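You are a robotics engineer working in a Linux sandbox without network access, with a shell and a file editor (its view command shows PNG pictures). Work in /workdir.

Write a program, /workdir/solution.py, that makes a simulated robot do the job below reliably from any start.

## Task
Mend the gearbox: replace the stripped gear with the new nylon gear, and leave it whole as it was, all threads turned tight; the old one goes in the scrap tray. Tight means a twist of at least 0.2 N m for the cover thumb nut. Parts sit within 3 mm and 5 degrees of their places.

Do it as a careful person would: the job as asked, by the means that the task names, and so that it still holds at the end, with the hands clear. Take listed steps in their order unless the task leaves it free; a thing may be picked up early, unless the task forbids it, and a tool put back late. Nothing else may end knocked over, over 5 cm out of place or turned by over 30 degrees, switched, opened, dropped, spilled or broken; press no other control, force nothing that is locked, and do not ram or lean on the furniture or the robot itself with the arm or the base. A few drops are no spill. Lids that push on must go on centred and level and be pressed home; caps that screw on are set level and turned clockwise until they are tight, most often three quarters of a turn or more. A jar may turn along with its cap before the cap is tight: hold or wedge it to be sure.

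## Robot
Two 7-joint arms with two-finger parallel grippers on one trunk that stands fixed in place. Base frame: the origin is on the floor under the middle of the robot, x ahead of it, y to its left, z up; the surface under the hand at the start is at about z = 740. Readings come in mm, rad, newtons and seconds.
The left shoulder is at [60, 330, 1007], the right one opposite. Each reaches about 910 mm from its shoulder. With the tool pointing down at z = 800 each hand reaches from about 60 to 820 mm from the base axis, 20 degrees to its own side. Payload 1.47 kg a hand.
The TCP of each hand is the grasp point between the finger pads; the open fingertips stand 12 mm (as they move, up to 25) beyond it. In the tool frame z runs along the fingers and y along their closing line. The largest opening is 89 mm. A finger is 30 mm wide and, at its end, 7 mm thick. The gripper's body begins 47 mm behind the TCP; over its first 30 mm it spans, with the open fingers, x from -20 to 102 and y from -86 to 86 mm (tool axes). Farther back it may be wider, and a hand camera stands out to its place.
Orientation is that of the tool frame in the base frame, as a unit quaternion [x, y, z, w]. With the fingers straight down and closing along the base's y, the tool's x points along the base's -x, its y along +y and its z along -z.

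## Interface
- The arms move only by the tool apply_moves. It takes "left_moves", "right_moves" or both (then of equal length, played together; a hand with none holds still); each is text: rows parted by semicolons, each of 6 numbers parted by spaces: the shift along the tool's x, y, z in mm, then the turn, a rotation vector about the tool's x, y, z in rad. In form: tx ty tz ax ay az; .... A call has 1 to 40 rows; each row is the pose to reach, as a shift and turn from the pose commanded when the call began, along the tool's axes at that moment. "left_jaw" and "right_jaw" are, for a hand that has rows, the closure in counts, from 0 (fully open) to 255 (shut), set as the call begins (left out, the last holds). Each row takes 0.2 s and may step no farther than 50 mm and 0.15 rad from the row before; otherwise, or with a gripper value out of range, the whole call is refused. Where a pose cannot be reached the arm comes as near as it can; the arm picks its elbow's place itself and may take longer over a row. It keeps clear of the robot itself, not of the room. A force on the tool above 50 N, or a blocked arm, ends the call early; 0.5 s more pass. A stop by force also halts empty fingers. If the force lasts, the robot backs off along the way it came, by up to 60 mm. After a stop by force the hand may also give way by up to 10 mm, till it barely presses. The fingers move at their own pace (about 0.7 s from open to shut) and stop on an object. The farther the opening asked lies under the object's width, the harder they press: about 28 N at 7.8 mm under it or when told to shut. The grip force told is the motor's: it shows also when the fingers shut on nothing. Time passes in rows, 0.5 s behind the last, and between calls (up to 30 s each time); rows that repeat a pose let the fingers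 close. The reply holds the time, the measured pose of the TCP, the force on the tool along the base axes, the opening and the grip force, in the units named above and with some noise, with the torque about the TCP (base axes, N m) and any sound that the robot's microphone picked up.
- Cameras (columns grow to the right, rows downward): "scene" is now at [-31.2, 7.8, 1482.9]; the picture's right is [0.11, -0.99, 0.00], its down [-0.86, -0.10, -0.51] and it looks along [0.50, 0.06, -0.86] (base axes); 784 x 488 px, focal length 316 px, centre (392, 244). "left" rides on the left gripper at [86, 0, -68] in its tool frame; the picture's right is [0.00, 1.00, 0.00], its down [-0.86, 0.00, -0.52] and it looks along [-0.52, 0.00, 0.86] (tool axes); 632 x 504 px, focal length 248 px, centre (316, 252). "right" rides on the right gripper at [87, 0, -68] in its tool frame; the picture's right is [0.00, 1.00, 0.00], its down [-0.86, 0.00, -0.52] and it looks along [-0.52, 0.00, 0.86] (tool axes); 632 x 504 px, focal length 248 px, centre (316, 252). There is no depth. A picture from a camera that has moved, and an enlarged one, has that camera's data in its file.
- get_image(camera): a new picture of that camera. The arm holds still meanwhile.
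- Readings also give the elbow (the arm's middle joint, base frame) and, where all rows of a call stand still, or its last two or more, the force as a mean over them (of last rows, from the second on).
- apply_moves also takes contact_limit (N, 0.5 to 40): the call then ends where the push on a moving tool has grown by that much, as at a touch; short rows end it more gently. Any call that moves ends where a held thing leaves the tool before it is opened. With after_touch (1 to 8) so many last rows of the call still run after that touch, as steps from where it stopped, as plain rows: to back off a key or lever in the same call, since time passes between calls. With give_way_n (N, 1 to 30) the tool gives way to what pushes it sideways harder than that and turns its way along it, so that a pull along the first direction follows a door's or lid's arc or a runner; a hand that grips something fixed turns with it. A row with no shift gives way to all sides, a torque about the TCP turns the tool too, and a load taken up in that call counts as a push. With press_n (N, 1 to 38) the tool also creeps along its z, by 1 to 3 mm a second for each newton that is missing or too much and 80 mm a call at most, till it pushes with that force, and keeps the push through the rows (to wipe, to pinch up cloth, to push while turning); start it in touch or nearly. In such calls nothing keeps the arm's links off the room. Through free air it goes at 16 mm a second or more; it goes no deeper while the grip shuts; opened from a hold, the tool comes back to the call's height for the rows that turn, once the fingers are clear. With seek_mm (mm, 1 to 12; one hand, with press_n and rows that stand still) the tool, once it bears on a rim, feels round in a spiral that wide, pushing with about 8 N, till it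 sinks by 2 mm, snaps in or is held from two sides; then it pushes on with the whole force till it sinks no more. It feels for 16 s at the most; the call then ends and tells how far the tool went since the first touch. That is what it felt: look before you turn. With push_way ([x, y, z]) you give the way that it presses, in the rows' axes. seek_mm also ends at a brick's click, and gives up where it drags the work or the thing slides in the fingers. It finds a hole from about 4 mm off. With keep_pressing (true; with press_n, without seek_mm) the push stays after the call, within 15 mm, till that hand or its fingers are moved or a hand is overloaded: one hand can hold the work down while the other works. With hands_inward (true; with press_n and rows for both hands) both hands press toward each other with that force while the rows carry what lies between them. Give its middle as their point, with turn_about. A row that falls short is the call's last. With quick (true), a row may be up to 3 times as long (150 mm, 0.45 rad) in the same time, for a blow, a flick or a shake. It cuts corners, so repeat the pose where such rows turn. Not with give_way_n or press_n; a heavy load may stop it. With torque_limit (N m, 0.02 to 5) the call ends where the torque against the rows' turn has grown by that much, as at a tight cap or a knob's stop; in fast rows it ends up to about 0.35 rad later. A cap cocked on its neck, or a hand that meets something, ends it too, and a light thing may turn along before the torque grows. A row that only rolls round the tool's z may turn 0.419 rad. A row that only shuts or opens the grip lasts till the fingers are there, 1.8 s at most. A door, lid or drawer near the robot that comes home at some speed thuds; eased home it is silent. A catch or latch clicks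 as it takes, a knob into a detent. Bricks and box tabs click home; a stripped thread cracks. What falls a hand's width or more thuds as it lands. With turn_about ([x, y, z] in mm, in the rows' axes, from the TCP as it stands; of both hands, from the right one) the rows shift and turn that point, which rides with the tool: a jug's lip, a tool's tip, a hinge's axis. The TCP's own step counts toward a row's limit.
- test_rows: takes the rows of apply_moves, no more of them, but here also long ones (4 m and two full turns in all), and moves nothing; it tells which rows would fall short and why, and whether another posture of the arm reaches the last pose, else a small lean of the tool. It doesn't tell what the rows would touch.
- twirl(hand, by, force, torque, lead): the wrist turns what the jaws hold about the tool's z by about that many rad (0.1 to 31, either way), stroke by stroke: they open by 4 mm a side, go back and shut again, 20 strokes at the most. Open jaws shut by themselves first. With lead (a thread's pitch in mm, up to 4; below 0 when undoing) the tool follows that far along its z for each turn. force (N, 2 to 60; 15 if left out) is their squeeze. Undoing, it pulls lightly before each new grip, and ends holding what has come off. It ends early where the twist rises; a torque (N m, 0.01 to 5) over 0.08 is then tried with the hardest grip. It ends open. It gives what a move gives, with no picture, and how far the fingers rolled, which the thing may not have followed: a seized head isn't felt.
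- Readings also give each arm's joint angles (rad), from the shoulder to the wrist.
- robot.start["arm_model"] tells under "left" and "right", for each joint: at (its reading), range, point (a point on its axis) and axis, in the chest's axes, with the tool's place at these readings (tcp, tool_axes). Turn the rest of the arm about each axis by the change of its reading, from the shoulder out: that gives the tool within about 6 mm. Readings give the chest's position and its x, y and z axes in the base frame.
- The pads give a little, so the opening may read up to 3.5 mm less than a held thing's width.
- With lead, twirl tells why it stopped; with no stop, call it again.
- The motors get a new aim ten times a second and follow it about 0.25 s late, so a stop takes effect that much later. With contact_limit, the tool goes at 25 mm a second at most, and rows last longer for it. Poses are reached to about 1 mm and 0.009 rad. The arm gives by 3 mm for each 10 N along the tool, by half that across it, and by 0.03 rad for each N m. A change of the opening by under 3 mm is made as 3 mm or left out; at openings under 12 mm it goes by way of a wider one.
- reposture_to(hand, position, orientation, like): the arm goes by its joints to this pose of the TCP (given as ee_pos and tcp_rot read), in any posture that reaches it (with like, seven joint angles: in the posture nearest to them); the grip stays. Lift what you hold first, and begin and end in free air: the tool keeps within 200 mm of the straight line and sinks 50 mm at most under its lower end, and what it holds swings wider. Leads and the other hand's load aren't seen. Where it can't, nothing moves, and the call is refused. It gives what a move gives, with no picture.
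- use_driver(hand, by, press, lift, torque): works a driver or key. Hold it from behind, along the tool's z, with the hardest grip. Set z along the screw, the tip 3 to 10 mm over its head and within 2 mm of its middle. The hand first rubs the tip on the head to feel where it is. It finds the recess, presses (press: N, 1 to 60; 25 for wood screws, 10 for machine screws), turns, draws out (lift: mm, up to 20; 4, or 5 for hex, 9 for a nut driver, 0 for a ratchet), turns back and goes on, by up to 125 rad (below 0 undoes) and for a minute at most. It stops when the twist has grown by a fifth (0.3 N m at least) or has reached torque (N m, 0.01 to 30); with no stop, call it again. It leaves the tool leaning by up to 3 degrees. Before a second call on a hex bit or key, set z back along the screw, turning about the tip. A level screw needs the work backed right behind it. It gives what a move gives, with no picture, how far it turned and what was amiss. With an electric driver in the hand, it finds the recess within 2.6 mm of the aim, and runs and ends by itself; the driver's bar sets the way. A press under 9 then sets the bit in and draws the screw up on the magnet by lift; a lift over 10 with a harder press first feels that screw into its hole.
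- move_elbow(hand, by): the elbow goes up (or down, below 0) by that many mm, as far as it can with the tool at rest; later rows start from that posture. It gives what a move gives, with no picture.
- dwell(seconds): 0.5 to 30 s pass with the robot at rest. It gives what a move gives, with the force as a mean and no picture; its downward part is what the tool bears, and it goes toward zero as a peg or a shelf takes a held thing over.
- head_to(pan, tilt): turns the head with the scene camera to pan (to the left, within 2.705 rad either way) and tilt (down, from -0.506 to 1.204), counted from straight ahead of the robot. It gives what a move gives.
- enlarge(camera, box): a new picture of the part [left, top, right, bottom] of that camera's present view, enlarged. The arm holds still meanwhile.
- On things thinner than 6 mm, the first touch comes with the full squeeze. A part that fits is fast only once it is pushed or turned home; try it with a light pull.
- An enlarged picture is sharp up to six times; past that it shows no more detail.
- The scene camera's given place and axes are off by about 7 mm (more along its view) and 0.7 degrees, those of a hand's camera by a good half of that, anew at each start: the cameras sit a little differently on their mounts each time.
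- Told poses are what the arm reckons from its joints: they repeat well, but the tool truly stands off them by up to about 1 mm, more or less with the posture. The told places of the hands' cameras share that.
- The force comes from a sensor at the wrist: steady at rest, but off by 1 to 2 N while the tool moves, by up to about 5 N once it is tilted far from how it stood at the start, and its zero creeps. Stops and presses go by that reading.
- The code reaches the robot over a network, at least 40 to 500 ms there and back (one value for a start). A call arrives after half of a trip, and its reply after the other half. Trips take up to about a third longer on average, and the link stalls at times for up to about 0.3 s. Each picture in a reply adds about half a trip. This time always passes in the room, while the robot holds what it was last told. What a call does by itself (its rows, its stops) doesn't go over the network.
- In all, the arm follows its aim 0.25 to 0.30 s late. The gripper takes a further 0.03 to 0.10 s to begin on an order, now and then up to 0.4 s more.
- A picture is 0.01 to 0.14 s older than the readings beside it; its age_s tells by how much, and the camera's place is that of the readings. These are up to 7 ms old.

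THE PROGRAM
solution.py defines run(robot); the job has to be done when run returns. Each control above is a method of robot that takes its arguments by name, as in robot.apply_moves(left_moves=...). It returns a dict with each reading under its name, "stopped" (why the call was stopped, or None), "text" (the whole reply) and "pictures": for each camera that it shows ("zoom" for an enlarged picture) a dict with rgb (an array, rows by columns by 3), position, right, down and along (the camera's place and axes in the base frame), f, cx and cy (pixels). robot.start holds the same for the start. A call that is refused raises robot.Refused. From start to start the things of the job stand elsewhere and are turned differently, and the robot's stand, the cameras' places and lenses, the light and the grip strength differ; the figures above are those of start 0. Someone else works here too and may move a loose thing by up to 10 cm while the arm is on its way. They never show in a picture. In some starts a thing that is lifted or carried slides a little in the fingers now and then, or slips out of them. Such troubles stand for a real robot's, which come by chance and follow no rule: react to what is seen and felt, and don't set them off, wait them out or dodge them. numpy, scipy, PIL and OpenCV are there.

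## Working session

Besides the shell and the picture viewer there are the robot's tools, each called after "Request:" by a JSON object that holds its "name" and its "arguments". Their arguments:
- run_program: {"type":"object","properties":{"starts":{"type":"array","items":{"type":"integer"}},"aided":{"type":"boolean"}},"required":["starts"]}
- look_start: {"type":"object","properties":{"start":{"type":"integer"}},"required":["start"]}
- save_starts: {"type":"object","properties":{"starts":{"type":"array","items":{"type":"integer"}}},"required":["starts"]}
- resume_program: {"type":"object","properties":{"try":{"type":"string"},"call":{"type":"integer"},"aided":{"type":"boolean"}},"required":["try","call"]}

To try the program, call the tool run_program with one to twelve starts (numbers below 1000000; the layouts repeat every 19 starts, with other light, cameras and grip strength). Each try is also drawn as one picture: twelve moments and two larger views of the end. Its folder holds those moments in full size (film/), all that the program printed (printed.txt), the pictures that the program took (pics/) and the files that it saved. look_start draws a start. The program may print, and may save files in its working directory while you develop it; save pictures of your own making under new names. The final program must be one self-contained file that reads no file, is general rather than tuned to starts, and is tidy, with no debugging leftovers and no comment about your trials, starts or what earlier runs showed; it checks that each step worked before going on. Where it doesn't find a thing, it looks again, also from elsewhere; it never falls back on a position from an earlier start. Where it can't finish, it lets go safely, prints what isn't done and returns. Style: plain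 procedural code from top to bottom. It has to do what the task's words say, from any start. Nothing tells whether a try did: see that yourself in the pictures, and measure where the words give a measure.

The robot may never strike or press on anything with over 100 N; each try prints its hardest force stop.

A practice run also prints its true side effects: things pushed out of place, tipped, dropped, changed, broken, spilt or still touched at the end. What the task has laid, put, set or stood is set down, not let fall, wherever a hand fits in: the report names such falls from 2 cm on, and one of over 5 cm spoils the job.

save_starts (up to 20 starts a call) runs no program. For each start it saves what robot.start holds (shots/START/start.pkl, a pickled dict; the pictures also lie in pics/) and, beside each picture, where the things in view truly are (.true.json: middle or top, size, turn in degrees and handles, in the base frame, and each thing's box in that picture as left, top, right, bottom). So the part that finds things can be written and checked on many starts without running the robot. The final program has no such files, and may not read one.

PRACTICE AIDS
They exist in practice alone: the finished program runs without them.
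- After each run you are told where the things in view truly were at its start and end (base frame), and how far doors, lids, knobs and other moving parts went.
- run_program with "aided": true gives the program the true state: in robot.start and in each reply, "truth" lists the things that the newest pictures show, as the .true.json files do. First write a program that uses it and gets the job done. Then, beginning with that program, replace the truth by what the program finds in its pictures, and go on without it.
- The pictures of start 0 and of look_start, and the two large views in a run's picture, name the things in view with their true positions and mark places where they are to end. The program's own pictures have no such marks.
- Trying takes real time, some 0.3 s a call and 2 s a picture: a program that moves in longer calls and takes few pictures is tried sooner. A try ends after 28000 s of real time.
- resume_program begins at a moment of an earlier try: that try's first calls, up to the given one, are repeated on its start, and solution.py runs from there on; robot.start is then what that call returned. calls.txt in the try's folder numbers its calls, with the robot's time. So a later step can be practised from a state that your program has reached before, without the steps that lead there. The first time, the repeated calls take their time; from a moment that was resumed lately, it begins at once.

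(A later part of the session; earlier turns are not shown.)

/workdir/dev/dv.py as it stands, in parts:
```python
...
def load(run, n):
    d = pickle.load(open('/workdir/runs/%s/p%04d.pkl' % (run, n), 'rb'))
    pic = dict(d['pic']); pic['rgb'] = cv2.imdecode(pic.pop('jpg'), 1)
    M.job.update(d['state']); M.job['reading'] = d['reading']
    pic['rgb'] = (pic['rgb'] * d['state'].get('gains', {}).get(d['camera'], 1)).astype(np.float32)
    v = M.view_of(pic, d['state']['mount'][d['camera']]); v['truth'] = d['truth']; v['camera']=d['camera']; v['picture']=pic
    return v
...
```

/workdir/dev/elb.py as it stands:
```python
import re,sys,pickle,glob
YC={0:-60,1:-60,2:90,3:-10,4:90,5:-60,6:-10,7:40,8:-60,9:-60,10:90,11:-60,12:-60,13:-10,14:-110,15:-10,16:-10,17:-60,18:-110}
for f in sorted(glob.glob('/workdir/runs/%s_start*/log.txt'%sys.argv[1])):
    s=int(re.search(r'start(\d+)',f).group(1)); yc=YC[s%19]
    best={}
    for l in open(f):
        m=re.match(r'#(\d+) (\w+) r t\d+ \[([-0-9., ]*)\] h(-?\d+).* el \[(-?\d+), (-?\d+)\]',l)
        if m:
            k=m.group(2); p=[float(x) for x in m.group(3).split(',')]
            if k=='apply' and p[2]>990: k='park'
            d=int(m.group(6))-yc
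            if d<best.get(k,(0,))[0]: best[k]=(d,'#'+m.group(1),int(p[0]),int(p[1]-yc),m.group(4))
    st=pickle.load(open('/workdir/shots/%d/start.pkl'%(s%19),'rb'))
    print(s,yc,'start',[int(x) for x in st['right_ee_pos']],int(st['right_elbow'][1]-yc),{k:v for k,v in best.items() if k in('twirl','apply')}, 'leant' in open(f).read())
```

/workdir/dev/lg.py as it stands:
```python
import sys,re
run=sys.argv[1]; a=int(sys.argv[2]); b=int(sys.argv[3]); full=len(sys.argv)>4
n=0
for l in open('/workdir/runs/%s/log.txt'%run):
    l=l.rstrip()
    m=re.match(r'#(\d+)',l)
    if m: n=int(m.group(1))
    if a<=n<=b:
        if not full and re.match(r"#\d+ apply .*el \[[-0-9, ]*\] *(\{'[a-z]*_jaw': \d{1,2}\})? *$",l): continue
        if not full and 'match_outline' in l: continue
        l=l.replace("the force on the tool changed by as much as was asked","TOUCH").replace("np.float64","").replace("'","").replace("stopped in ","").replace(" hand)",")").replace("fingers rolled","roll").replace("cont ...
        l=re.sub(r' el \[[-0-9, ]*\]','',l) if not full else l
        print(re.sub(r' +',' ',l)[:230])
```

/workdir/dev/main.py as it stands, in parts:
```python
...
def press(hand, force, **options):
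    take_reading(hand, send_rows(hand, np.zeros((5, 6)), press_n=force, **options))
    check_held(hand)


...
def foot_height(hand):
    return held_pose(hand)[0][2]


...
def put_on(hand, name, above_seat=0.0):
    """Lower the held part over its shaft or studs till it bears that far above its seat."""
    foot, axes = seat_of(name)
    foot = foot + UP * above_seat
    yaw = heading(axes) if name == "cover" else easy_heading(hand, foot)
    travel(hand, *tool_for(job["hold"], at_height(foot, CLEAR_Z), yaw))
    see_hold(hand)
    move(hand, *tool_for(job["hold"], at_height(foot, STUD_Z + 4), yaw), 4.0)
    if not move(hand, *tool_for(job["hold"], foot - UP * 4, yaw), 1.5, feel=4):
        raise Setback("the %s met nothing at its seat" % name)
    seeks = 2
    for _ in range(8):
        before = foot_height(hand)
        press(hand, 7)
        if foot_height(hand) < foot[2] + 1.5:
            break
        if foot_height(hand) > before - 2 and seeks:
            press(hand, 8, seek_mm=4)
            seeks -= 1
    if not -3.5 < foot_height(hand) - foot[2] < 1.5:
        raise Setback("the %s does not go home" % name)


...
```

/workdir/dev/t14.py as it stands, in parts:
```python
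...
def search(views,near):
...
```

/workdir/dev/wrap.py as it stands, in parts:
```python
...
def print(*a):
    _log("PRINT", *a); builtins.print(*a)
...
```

```bash
cd /workdir; python3 dev/sm.py 027_start107; grep -n "PRINT" runs/027_start107/log.txt; python3 - <<'E'
import pickle,glob,numpy as np
last=None
for f in sorted(glob.glob('/workdir/runs/027_start107/p*.pkl')):
    st=pickle.load(open(f,'rb'))['state']
    if 'case' in st:
        c=st['case']; k=(c[0][:2].round(1).tolist(), round(np.degrees(np.arctan2(-c[1][0,1],c[1][1,1])),1))
        if k!=last: print(f[-8:-4],k,end='; ')
        last=k
E
```

```text
--- 027_start107
aside aside aside "cover slipped out of the fingers" mr#118:t0 0.93 "stripped gear slipped out of the fingers" ml#133:None ml#145:t27 0.66 G(17 0.30 24.0) mr#173:t0 1.00 G(-23 0.00 24.0) "new gear slipped out of the fingers" mr#188:t0 1.00 G(-0 0.00 24.0) aside mr#213:t0 1.00 G(-16 0.00 24.0) mr#242:t0 0.87 G(-7 0.00 40.0) ml#271:t0 0.98 G(-0 0.00 25.3) ml#315:t0 0.98 G(-0 0.00 25.3) "The gearbox is mended."
131:PRINT Trying again: the cover slipped out of the fingers
160:PRINT Trying again: the stripped gear slipped out of the fingers
230:PRINT Trying again: the new gear slipped out of the fingers
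465:PRINT The gearbox is mended.
0014 ([413.1, -62.9], np.float64(0.1)); 0031 ([414.7, -60.3], np.float64(0.1)); 0052 ([415.0, -60.8], np.float64(-0.0)); 0062 ([414.7, -60.6], np.float64(-0.0)); 0082 ([414.9, -61.2], np.float64(0.1)); 0105 ([414.6, -60.0], np.float64(0.3)); 0133 ([414.9, -60.3], np.float64(0.2)); 0170 ([414.8, -59.9], np.float64(0.3)); 0185 ([414.6, -60.1], np.float64(0.3)); 0235 ([414.7, -60.0], np.float64(0.3)); 0238 ([414.8, -60.0], np.float64(0.3)); 0265 ([414.7, -60.0], np.float64(0.3)); 0268 ([414.9, -60.6], np.float64(0.1)); 0306 ([406.4, -58.9], np.float64(-6.5)); 0309 ([406.2, -58.8], np.float64(-6.8)); 0312 ([406.2, -58.9], np.float64(-6.8)); 0346 ([406.3, -58.9], np.float64(-6.7)); 
```

```bash
cd /workdir; python3 dev/lg.py 027_start107 268 347 | cut -c1-200; python3 dev/lg.py 027_start107 120 165 | cut -c1-160
```

```text
#268 enlarge left
#270 dwell l t764 [337.5, -121.5, 865.2] h-0 F [0.0, -0.3, -0.3] w 65.3 g 0.0 {seconds: 0.5}
#271 enlarge left
 best_pose right nut -> (([ 322.2 -123.4 749.5] yaw -0.0 tilt 0.0), 0.98)
 measure left right nut -> ([ 322.2 -123.4 749.5] yaw -0.0 tilt 0.0)
#272 apply l t766 [322.2, -123.3, 851.0] h-0 F [-0.1, -0.6, 0.0] w 39.2 g 0.1 {left_jaw: 142}
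 loose_grip left right nut -> {}
 GRIP [ 322.2 -123.4 777. ] yaw -0 lean 0.00 25.3
== grasp right nut
#273 apply l t767 [322.3, -123.3, 851.1] h-0 F [0.0, -0.6, -0.2] w 39.2 g 0.1 {left_jaw: 142}
#274 apply l t771 [322.2, -122.7, 777.3] h-0 F [0.3, -0.3, 0.1] w 39.2 g 0.0 {cl: 5}
#275 apply l t773 [322.0, -122.7, 777.3] h-0 F [0.2, -0.3, 0.0] w 25.3 g 28.3 {left_jaw: 255}
#276 apply l t776 [322.2, -123.1, 809.5] h-0 F [0.0, -0.5, -0.8] w 25.3 g 28.0 {cl: 7}
== put_on left right nut
#279 dwell l t780 [414.8, -118.5, 853.5] h-0 F [0.1, -0.5, -0.2] w 25.3 g 28.1 {seconds: 0.5}
#280 enlarge left
 see_hold left -> None
 HOLD [-0.09 -0.21 27.64] [0. 0. 0.]
#282 apply l t784 [414.6, -118.5, 836.4] h-0 F [0.2, -0.4, -0.5] w 25.3 g 28.0 {cl: 4} row 7 (left): TOUCH
#283 apply l t785 [414.6, -118.6, 836.4] h-0 F [-2.0, 3.0, 6.8] w 25.3 g 27.9 {press_n: 7}
#284 apply l t792 [410.5, -118.0, 836.0] h-0 F [-4.5, 2.4, 1.6] w 25.3 g 27.8 {press_n: 8, seek_mm: 4} row 5 (left): it sank and bears again, or is held from two sides [the left tool went since the fi
#285 apply l t794 [410.6, -118.1, 835.9] h0 F [-6.3, 4.2, 8.2] w 25.3 g 28.0 {press_n: 7}
#286 apply l t810 [398.3, -115.7, 834.1] h-4 F [4.6, -5.6, 7.1] w 25.6 g 28.3 {press_n: 8, seek_mm: 4} [the left tool went since the first touch: [-12.5, 2.4, -1.6]]
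#287 apply l t812 [398.2, -115.5, 834.1] h-4 F [3.7, -5.1, 8.0] w 25.6 g 27.6 {press_n: 7}
#288 apply l t814 [398.2, -115.5, 834.1] h-4 F [0.6, -0.6, -0.4] w 39.2 g 0.0 {left_jaw: 141}
== check_seated left right nut
== locate_case left
#292 dwell l t818 [491.1, -59.8, 880.0] h-0 F [0.4, -0.7, -0.3] w 68.5 g 0.0 {seconds: 0.5}
#293 enlarge left
== grasp right nut
#294 apply l t820 [401.0, -115.6, 850.8] h-6 F [0.2, -0.6, -0.4] w 39.2 g 0.0 {left_jaw: 142}
#295 apply l t823 [399.4, -117.0, 831.0] h-6 F [0.4, -0.5, -0.4] w 39.2 g 0.0 {cl: 5}
#296 apply l t825 [399.6, -116.4, 831.0] h-6 F [0.2, 1.8, 0.1] w 25.3 g 27.3 {left_jaw: 255}
#297 apply l t826 [399.6, -116.5, 831.0] h-6 F [-1.1, 3.0, 5.1] w 25.3 g 27.7 {press_n: 5}
#298 twirl l t888 [399.8, -117.0, 828.3] h-67 F [0.7, -0.9, -0.8] w 38.1 g 0.0 {by: 31, lead: (1.0), torque: 0.3} [roll: 16.755, strokes: 6]
#299 twirl l t949 [400.2, -116.6, 826.1] h-57 F [0.4, -1.0, -0.7] w 38.1 g 0.0 {by: 31, lead: (1.0), torque: 0.3} [roll: 15.533, strokes: 6]
#300 twirl l t996 [399.8, -116.9, 826.4] h109 F [0.6, -0.6, -1.1] w 38.1 g 0.0 {by: 31, lead: (1.0), torque: 0.3} the twist at the wrist rose to the torque asked for [roll: 6.336, strokes: 5]
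#301 twirl l t1041 [399.8, -116.5, 826.1] h127 F [0.5, -0.9, -0.6] w 38.4 g 0.0 {by: 4, lead: (1.0), torque: 0.3} the twist at the wrist rose to the torque asked for [roll: 3.543, strokes: 6]
== check_seated left right nut
== locate_case left
#305 dwell l t1048 [482.7, -59.4, 880.0] h0 F [0.3, -1.0, -0.7] w 68.5 g 0.1 {seconds: 0.5}
#306 enlarge left
== screw_on left nut
== locate_case left
#308 dwell l t1050 [482.7, -59.5, 880.1] h0 F [0.2, -0.9, -0.7] w 68.5 g 0.1 {seconds: 0.5}
#309 enlarge left
== find_part left nut
#311 dwell l t1054 [329.2, 11.1, 865.8] h68 F [0.5, -0.9, -0.6] w 65.3 g 0.1 {seconds: 0.5}
#312 enlarge left
#314 dwell l t1058 [338.6, -2.5, 865.2] h-0 F [0.5, -0.8, -0.6] w 65.3 g 0.0 {seconds: 0.5}
#315 enlarge left
 best_pose left nut -> (([323.2 -3.5 748.9] yaw -0.0 tilt 0.0), 0.98)
 measure left left nut -> ([323.2 -3.5 748.9] yaw -0.0 tilt 0.0)
#316 apply l t1060 [323.0, -3.0, 851.3] h-0 F [0.7, -1.2, -0.6] w 39.2 g 0.0 {left_jaw: 142}
 loose_grip left left nut -> {}
 GRIP [323.2 -3.5 776.4] yaw -0 lean 0.00 25.3
== grasp left nut
#317 apply l t1061 [323.2, -3.1, 851.4] h-0 F [0.7, -1.1, -0.7] w 39.2 g 0.0 {left_jaw: 142}
#318 apply l t1066 [323.7, -3.9, 776.8] h-0 F [0.6, -0.9, -0.5] w 39.2 g 0.2 {cl: 5}
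#319 apply l t1067 [323.7, -3.8, 776.7] h-0 F [0.6, -0.8, -0.5] w 25.6 g 28.2 {left_jaw: 255}
#320 apply l t1070 [322.8, -3.3, 808.5] h-0 F [0.4, -0.9, -1.0] w 25.6 g 28.1 {cl: 7}
== put_on left left nut
#323 dwell l t1074 [413.8, -0.8, 853.8] h-0 F [0.9, -1.0, -0.6] w 25.6 g 27.8 {seconds: 0.5}
#324 enlarge left
 see_hold left -> None
 HOLD [ 0.31 0.37 27.39] [0. 0. 0.]
#326 apply l t1078 [413.1, -1.2, 833.4] h0 F [1.1, -1.0, -0.3] w 25.3 g 28.0 {cl: 4} row 10 (left): TOUCH
#327 apply l t1080 [413.2, -1.3, 833.4] h0 F [-1.4, 1.3, 6.0] w 25.3 g 28.1 {press_n: 7}
#328 apply l t1082 [413.2, -1.2, 833.4] h0 F [0.8, -0.9, -0.7] w 39.2 g 0.0 {left_jaw: 142}
== check_seated left left nut
== locate_case left
#332 dwell l t1086 [481.8, -58.4, 879.7] h-0 F [0.5, -0.9, -0.5] w 68.5 g 0.1 {seconds: 0.5}
#333 enlarge left
== grasp left nut
#334 apply l t1088 [413.1, -1.3, 851.4] h-7 F [0.8, -1.1, -0.4] w 39.2 g 0.1 {left_jaw: 142}
#335 apply l t1089 [413.0, -0.9, 830.8] h-7 F [1.2, -0.8, -1.0] w 39.2 g 0.1 {cl: 5}
#336 apply l t1091 [413.1, -0.9, 830.9] h-7 F [1.0, -1.5, -0.3] w 25.6 g 27.7 {left_jaw: 255}
#337 apply l t1092 [413.1, -0.9, 830.8] h-7 F [-0.8, 0.4, 4.1] w 25.6 g 27.7 {press_n: 5}
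#338 twirl l t1155 [412.8, -1.4, 828.6] h-57 F [0.5, -0.9, -0.3] w 38.1 g 0.0 {by: 31, lead: (1.0), torque: 0.3} [roll: 16.581, strokes: 6]
#339 twirl l t1216 [412.3, -1.1, 826.8] h-57 F [0.6, -0.9, 0.1] w 38.1 g 0.0 {by: 31, lead: (1.0), torque: 0.3} [roll: 15.708, strokes: 6]
#340 twirl l t1262 [412.5, -1.2, 826.3] h111 F [1.0, -1.2, -0.4] w 38.1 g 0.0 {by: 31, lead: (1.0), torque: 0.3} the twist at the wrist rose to the torque asked for [roll: 6.51, strokes: 5]
#341 twirl l t1297 [412.6, -1.4, 826.1] h109 F [0.4, -1.2, -0.2] w 38.1 g 0.0 {by: 4, lead: (1.0), torque: 0.3} the twist at the wrist rose to the torque asked for [roll: 3.002, strokes: 5]
== check_seated left left nut
== locate_case left
#345 dwell l t1303 [482.6, -58.9, 880.2] h-0 F [0.6, -1.1, -0.1] w 68.0 g 0.0 {seconds: 0.5}
#346 enlarge left
PRINT The gearbox is mended.
== recover
#123 dwell l t530 [490.0, -60.6, 879.2] h-0 F [-0.1, -0.1, -0.1] w 68.5 g 0.0 {seconds: 0.5}
#124 enlarge left
== grasp stripped gear
#125 apply l t531 [414.7, -60.7, 850.8] h0 F [-0.2, 0.1, 0.2] w 38.4 g 0.0 {left_jaw: 146}
#126 apply l t533 [414.9, -60.7, 820.8] h0 F [-0.1, -0.5, 0.3] w 38.4 g 0.0 {cl: 5}
#127 apply l t535 [414.8, -60.5, 820.8] h0 F [-0.2, -0.2, 0.4] w 24.0 g 28.0 {left_jaw: 255}
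#128 apply l t538 [415.2, -60.2, 853.5] h0 F [-0.3, -0.2, -1.0] w 24.0 g 27.9 {cl: 7}
#130 apply l t541 [450.3, 48.6, 874.4] h0 F [-0.5, -0.3, 0.0] w 0.0 g 20.5 row 5 (left): the held thing left the tool
PRINT Trying again: the stripped gear slipped out of the fingers
== recover
== scrap_old_gear
== find_part stripped gear
#132 dwell l t544 [455.7, 62.3, 864.9] h69 F [-0.2, -0.4, -0.2] w 65.9 g 0.1 {seconds: 0.5}
#133 enlarge left
 measure left stripped gear -> None
#135 get_image left
#137 dwell l t551 [439.9, 9.6, 899.3] h69 F [-0.1, -0.2, 0.2] w 65.9 g 0.0 {seconds: 0.5}
#138 enlarge left
#140 dwell l t555 [447.5, -1.6, 898.8] h-0 F [-0.4, -0.2, -0.1] w 65.9 g 0.0 {seconds: 0.5}
#141 enlarge left
 best_pose stripped gear -> (([430.2 -2.4 806.3] yaw -8.2 tilt 25.3), 0.68)
#144 dwell l t564 [418.8, 1.9, 898.8] h161 F [-0.1, -0.3, 0.1] w 65.9 g 0.0 {seconds: 0.5}
#145 enlarge left
 best_pose stripped gear -> (([429.5 -3.6 807. ] yaw 4.4 tilt 27.4), 0.66)
 measure left stripped gear -> ([429.5 -3.6 807. ] yaw 4.4 tilt 27.4)
#146 apply l t573 [438.1, 1.5, 866.5] h63 F [-0.3, -0.1, 0.1] w 38.1 g 0.1 {left_jaw: 146}
#147 apply l t575 [446.5, 1.9, 850.5] h17 F [-0.2, -0.1, 0.5] w 38.1 g 0.1 {left_jaw: 146}
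#148 test every row is in reach
 loose_grip left stripped gear -> {}
 GRIP [446.7 1.8 850.2] yaw 17 lean 0.30 24.0
== grasp stripped gear
#149 apply l t577 [450.6, 2.9, 864.2] h17 F [-0.4, -0.1, -0.1] w 38.1 g 0.0 {left_jaw: 146}
#150 apply l t578 [446.9, 1.9, 850.3] h17 F [-0.4, 0.0, 0.3] w 38.1 g 0.1 {cl: 5}
#151 apply l t580 [446.9, 1.9, 850.2] h17 F [-0.4, -0.3, 0.5] w 24.0 g 27.6 {left_jaw: 255}
#152 apply l t582 [447.0, 1.5, 877.5] h17 F [0.2, 0.1, -0.9] w 24.0 g 27.9 {cl: 7}
#154 get_image left
 tray_in -> ([454.7 159.4 749. ] yaw 90.0 tilt 0.0)
#157 apply l t591 [457.6, 159.4, 803.7] h0 F [-0.3, 0.0, 0.5] w 24.0 g 27.7 {cl: 3} row 17 (left): TOUCH
#158 apply l t592 [457.6, 159.4, 803.7] h0 F [-0.3, 0.0, 0.3] w 38.4 g 0.0 {left_jaw: 146}
#161 get_image left
 tray_in -> ([454.7 159. 749. ] yaw 89.9 tilt 0.0)
== fit_part new gear
== locate_case right
```

```bash
cd /workdir; cat > dev/po.py <<'E'
import re,sys,glob,numpy as np
tot={}
for f in sorted(sum([glob.glob('/workdir/runs/%s_start*/log.txt'%a) for a in sys.argv[1:]],[])):
    L=open(f).read().split('\n')
    for i,l in enumerate(L):
        if l.startswith('== put_on'):
            name=l[10:]; hz=None; seq=[]; p0=None
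            for m in L[i+1:]:
                if m.startswith('=='): break
                if 'HOLD' in m: hz=float(re.search(r'\[(.*?)\]',m).group(1).split()[2])
                g=re.match(r'#(\d+) apply . t\d+ \[(.*?)\] h\S+ F \[(.*?)\]',m)
                if g and hz and ('press_n' in m or 'contact_limit' in m):
                    p=np.array(eval(g.group(2))); F=np.array(eval(g.group(3)))
                    if p0 is None: p0=p; F0=F; seq.append('#%s T%.1f'%(g.group(1),p[2]-hz))
                    else: seq.append('%s%.1f d%s F%s'%('S' if 'seek' in m else 'P',p[2]-hz,np.round(p-p0,1)[:2].tolist(),np.round(F-F0,1).tolist()))
            k=name.split()[-1]; tot.setdefault(k,[0,0]); tot[k][0]+=1
            if len(seq)>2: tot[k][1]+=1; print(f.split('/')[3],name,' | '.join(seq).replace(', ',','))
print(tot)
E
python3 dev/po.py 016 018 020 022 027
```

```text
016_start8 right cover #140 T810.6 | P798.7 d[0.0,0.6] F[-0.4,-0.3,0.0] | P794.7 d[0.0,0.3] F[-2.2,-1.8,7.0]
016_start9 right cover #153 T811.5 | P798.5 d[0.1,-0.1] F[0.6,0.0,-0.1] | P795.0 d[0.0,0.0] F[-2.7,-1.7,7.2]
020_start24 right right nut #207 T812.1 | P811.7 d[0.1,0.0] F[-2.5,-1.3,5.1] | S805.9 d[-1.0,-0.3] F[0.1,-0.3,0.5] | P805.9 d[-1.0,-0.3] F[-2.2,-1.4,5.5]
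020_start28 right cover #206 T812.1 | P801.0 d[-0.3,-0.1] F[0.0,0.1,0.2] | P795.0 d[0.1,0.4] F[-2.6,-1.4,7.9]
020_start29 left left nut #358 T812.3 | P811.9 d[-0.1,-0.4] F[-3.4,1.0,6.9] | S805.9 d[-3.1,0.2] F[-5.0,1.4,1.4] | P805.8 d[-2.9,0.2] F[-7.2,2.2,5.5]
022_start34 right cover #342 T797.2 | P797.2 d[0.2,0.1] F[-2.1,-1.6,5.5] | S792.8 d[-2.2,-2.7] F[5.9,1.1,3.9] | P792.8 d[-2.4,-2.7] F[5.3,0.5,5.8]
027_start107 left right nut #282 T808.8 | P808.8 d[0.0,-0.1] F[-2.2,3.4,7.3] | S808.4 d[-4.1,0.5] F[-4.7,2.8,2.1] | P808.3 d[-4.0,0.4] F[-6.5,4.6,8.7] | S806.5 d[-16.3,2.8] F[4.4,-5.2,7.6] | P806.5 d[-16.4,3.0] F[3.5,-4.7,8.5]
027_start110 right cover #190 T815.0 | P814.9 d[0.5,0.4] F[-2.1,-2.3,7.1] | S807.9 d[0.2,1.4] F[0.7,0.3,0.6] | P806.9 d[0.1,2.0] F[-0.5,0.4,5.4] | S793.9 d[-1.8,-1.0] F[0.3,-1.1,0.7] | P793.8 d[-1.5,-0.8] F[-2.0,-2.8,5.9]
027_start110 right right nut #240 T813.0 | P812.6 d[0.1,0.0] F[-3.2,-1.8,6.9] | S806.9 d[-0.7,-0.4] F[0.0,0.1,0.4] | P806.8 d[-0.7,-0.4] F[-2.3,-1.5,5.7]
027_start115 left left nut #251 T811.3 | P810.6 d[0.4,-0.2] F[-2.3,2.1,6.1] | S803.2 d[0.5,0.7] F[0.3,-0.2,0.5] | P803.2 d[0.6,0.7] F[-2.1,1.6,6.2]
027_start116 right right nut #250 T812.3 | P811.5 d[0.1,0.0] F[-2.9,-2.3,7.1] | S805.9 d[-1.0,-0.6] F[0.4,0.6,0.4] | P805.9 d[-1.0,-0.6] F[-2.0,-1.7,5.7]
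{'gear': [46, 0], 'cover': [44, 5], 'nut': [90, 6]}
```

```bash
cd /workdir; python3 - <<'E'
p='dev/main.py'; s=open(p).read()
def rep(a,b,n=1):
    global s
    assert s.count(a)==n,(a,s.count(a))
    s=s.replace(a,b)
rep('''        if foot_height(hand) < foot[2] + 1.5:
            break
        if foot_height(hand) > before - 2 and seeks:
            press(hand, 8, seek_mm=4)
            seeks -= 1
    if not -3.5 < foot_height(hand) - foot[2] < 1.5:
''','''        if foot_height(hand) < foot[2] + 3.5:       # so far on that feeling round would drag the case
            break
        if foot_height(hand) > before - 2 and seeks:
            press(hand, 8, seek_mm=4)
            seeks -= 1
    if abs(foot_height(hand) - foot[2]) > 3.5:
''')
open(p,'w').write(s)
E
python3 dev/elb.py 027 | cut -c1-170; for s in 106 108 109 110 117; do python3 dev/sm.py 027_start$s; done; grep -h "twirl" runs/027_*/log.txt | grep torque | sed -E 's/.*\} +//; s/\[.roll.*//' | sort | uniq -c
```

```text
106 -60 start [513, -337, 1002] -446 {'apply': (-302, '#219', 337, -87, '-0'), 'twirl': (-238, '#236', 415, -56, '60')} False
107 -60 start [409, -216, 1064] -411 {'apply': (-281, '#110', 413, -183, '-3')} False
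108 -10 start [418, -197, 1058] -444 {'apply': (-489, '#76', 413, -241, '-13'), 'twirl': (-342, '#67', 464, -58, '50')} False
109 -110 start [482, -389, 1038] -165 {'apply': (-259, '#140', 505, -159, '-10'), 'twirl': (-235, '#83', 463, 56, '51')} False
110 -10 start [436, -153, 1012] -393 {'apply': (-329, '#152', 505, -165, '0'), 'twirl': (-315, '#64', 514, -58, '40')} False
111 -10 start [444, -126, 1030] -327 {'apply': (-335, '#67', 520, -178, '0'), 'twirl': (-312, '#63', 514, -58, '41')} False
112 -60 start [445, -294, 1014] -399 {'apply': (-310, '#180', 365, -139, '-0')} False
113 -110 start [430, -289, 1013] -362 {'apply': (-283, '#102', 528, -137, '-7'), 'twirl': (-233, '#83', 463, 57, '51')} False
114 -60 start [427, -177, 1049] -376 {'apply': (-298, '#213', 332, -97, '-0'), 'twirl': (-237, '#231', 414, -58, '60')} False
115 -60 start [412, -209, 1027] -409 {'apply': (-270, '#149', 465, -191, '-7')} False
116 90 start [455, -81, 1003] -396 {'apply': (-423, '#136', 448, -266, '-33'), 'twirl': (-384, '#74', 465, -59, '51')} False
117 -10 start [415, -203, 1044] -452 {'apply': (-381, '#164', 348, -212, '-0'), 'twirl': (-269, '#277', 463, -57, '-138')} False
--- 027_start106
aside aside aside ml#152:t17 0.77 G(-0 -0.30 24.0) mr#184:t0 0.82 G(-3 0.00 40.0) mr#213:t0 0.97 G(-0 0.00 25.3) ml#260:t0 0.98 G(-0 0.00 25.3) "The gearbox is mended."
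--- 027_start108
aside aside aside "stripped gear slipped out of the fingers" ml#142:t0 0.65 mr#179:t0 1.00 G(-0 0.00 24.0) mr#213:t0 0.87 G(0 -0.00 40.0) mr#242:t0 0.99 G(-0 0.00 25.3) ml#285:t0 0.99 G(-0 0.00 25.3) "The gearbox is mended."
--- 027_start109
aside aside aside mr#137:t0 1.00 G(-9 0.00 24.0) "fingers did not close on the new gear" mr#150:None mr#158:t0 1.00 G(8 0.00 24.0) ml#188:t0 0.92 G(0 -0.00 40.0) mr#217:t0 0.97 G(-0 0.00 25.3) mr#257:t0 0.97 G(-0 0.00 25.3) "The gearbox is mended."
--- 027_start110
aside aside aside mr#149:t0 1.00 G(-0 0.00 24.0) mr#179:t0 0.94 G(-0 -0.00 40.0) mr#212:t0 0.99 G(-0 0.00 25.3) "right nut slipped out of the fingers" mr#229:t0 0.99 G(11 0.00 25.3) ml#276:t0 0.97 G(-0 0.00 25.3) "The gearbox is mended."
--- 027_start117
aside aside aside mr#154:t0 1.00 G(-0 0.00 24.0) mr#189:t0 0.89 G(-0 -0.00 40.0) "fingers did not close on the cover" mr#205:None 0.05 mr#218:t0 0.89 G(179 0.00 40.0) mr#250:t0 0.97 G(-0 0.00 25.3) ml#300:t0 0.98 G(-0 0.00 25.3) "The gearbox is mended."
      1 ['fingers rolled: 10.437', 'strokes: 8']
      1 ['fingers rolled: 10.891', 'strokes: 6']
      1 ['fingers rolled: 12.078', 'strokes: 6']
      1 ['fingers rolled: 12.566', 'strokes: 7']
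      1 ['fingers rolled: 14.661', 'strokes: 6']
      4 ['fingers rolled: 15.533', 'strokes: 6']
     19 ['fingers rolled: 15.708', 'strokes: 6']
      3 ['fingers rolled: 15.882', 'strokes: 6']
      2 ['fingers rolled: 16.057', 'strokes: 6']
      2 ['fingers rolled: 16.232', 'strokes: 6']
      2 ['fingers rolled: 16.406', 'strokes: 6']
      5 ['fingers rolled: 16.581', 'strokes: 6']
      4 ['fingers rolled: 16.755', 'strokes: 6']
      2 ['fingers rolled: 20.944', 'strokes: 7']
      9 ['fingers rolled: 21.118', 'strokes: 7']
      2 ['fingers rolled: 3.997', 'strokes: 2']
     14 ['fingers rolled: 3.997', 'strokes: 3']
      1 ['fingers rolled: 3.997', 'strokes: 4']
      1 it turns too hard, or the strokes slip, at about 0.22 N m ['fingers rolled: 10.193', 'strokes: 8']
      1 it turns too hard, or the strokes slip, at about 0.22 N m ['fingers rolled: 13.073', 'strokes: 7']
      1 it turns too hard, or the strokes slip, at about 0.22 N m ['fingers rolled: 6.824', 'strokes: 5']
      1 it turns too hard, or the strokes slip, at about 0.24 N m ['fingers rolled: 9.477', 'strokes: 6']
      1 it turns too hard, or the strokes slip, at about 0.25 N m ['fingers rolled: 4.206', 'strokes: 5']
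      1 it turns too hard, or the strokes slip, at about 0.25 N m ['fingers rolled: 6.336', 'strokes: 5']
      1 it turns too hard, or the strokes slip, at about 0.26 N m ['fingers rolled: 3.491', 'strokes: 4']
      1 it turns too hard, or the strokes slip, at about 0.26 N m ['fingers rolled: 5.376', 'strokes: 5']
      1 it turns too hard, or the strokes slip, at about 0.27 N m ['fingers rolled: 11.868', 'strokes: 8']
      1 it turns too hard, or the strokes slip, at about 0.27 N m ['fingers rolled: 4.974', 'strokes: 4']
      1 it turns too hard, or the strokes slip, at about 0.27 N m ['fingers rolled: 5.585', 'strokes: 4']
      1 it turns too hard, or the strokes slip, at about 0.27 N m ['fingers rolled: 9.704', 'strokes: 7']
      1 it turns too hard, or the strokes slip, at about 0.29 N m ['fingers rolled: 8.36', 'strokes: 8']
      1 the twist at the wrist rose to the torque asked for ['fingers rolled: 0.82', 'strokes: 2']
      1 the twist at the wrist rose to the torque asked for ['fingers rolled: 10.367', 'strokes: 9']
      1 the twist at the wrist rose to the torque asked for ['fingers rolled: 2.985', 'strokes: 5']
      1 the twist at the wrist rose to the torque asked for ['fingers rolled: 3.002', 'strokes: 5']
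      1 the twist at the wrist rose to the torque asked for ['fingers rolled: 3.194', 'strokes: 4']
      1 the twist at the wrist rose to the torque asked for ['fingers rolled: 3.316', 'strokes: 4']
      1 the twist at the wrist rose to the torque asked for ['fingers rolled: 3.368', 'strokes: 5']
      1 the twist at the wrist rose to the torque asked for ['fingers rolled: 3.491', 'strokes: 5']
      1 the twist at the wrist rose to the torque asked for ['fingers rolled: 3.543', 'strokes: 6']
      1 the twist at the wrist rose to the torque asked for ['fingers rolled: 3.648', 'strokes: 4']
      1 the twist at the wrist rose to the torque asked for ['fingers rolled: 4.52', 'strokes: 4']
      1 the twist at the wrist rose to the torque asked for ['fingers rolled: 6.318', 'strokes: 5']
      2 the twist at the wrist rose to the torque asked for ['fingers rolled: 6.336', 'strokes: 5']
      1 the twist at the wrist rose to the torque asked for ['fingers rolled: 6.51', 'strokes: 5']
      1 the twist at the wrist rose to the torque asked for ['fingers rolled: 6.772', 'strokes: 5']
      1 the twist at the wrist rose to the torque asked for ['fingers rolled: 6.946', 'strokes: 5']
      1 the twist at the wrist rose to the torque asked for ['fingers rolled: 9.564', 'strokes: 7']
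```

```bash
cd /workdir; ls; ls dev; ls runs | tail -20; wc -l dev/main.py
```

```text
dev
pics
runs
shots
solution.py
start0
afterdrop.py
base.py
cal0.py
dv.py
e1.py
e10.py
e2.py
e20.py
e21.py
e3.py
e30.py
e31.py
e32.py
e4.py
e5.py
e6.py
e7.py
e8.py
e9.py
elb.py
elb2.py
geo.py
inject.py
jt.py
lg.py
main.py
main_v1.py
main_v2.py
main_v3.py
main_v4.py
main_v5.py
main_v6.py
meas.py
meas2.py
mont.py
po.py
sm.py
t1.py
t10.py
t11.py
t12.py
t13.py
t14.py
t15.py
t2.py
t3.py
t4.py
t5.py
t6.py
t7.py
t8.py
t9.py
t_start.py
vm.py
wrap.py
022_start35
022_start36
022_start37
022_start49
023_start36
024_start36
025_start36
026_start2
027_start106
027_start107
027_start108
027_start109
027_start110
027_start111
027_start112
027_start113
027_start114
027_start115
027_start116
027_start117
1443 dev/main.py
```

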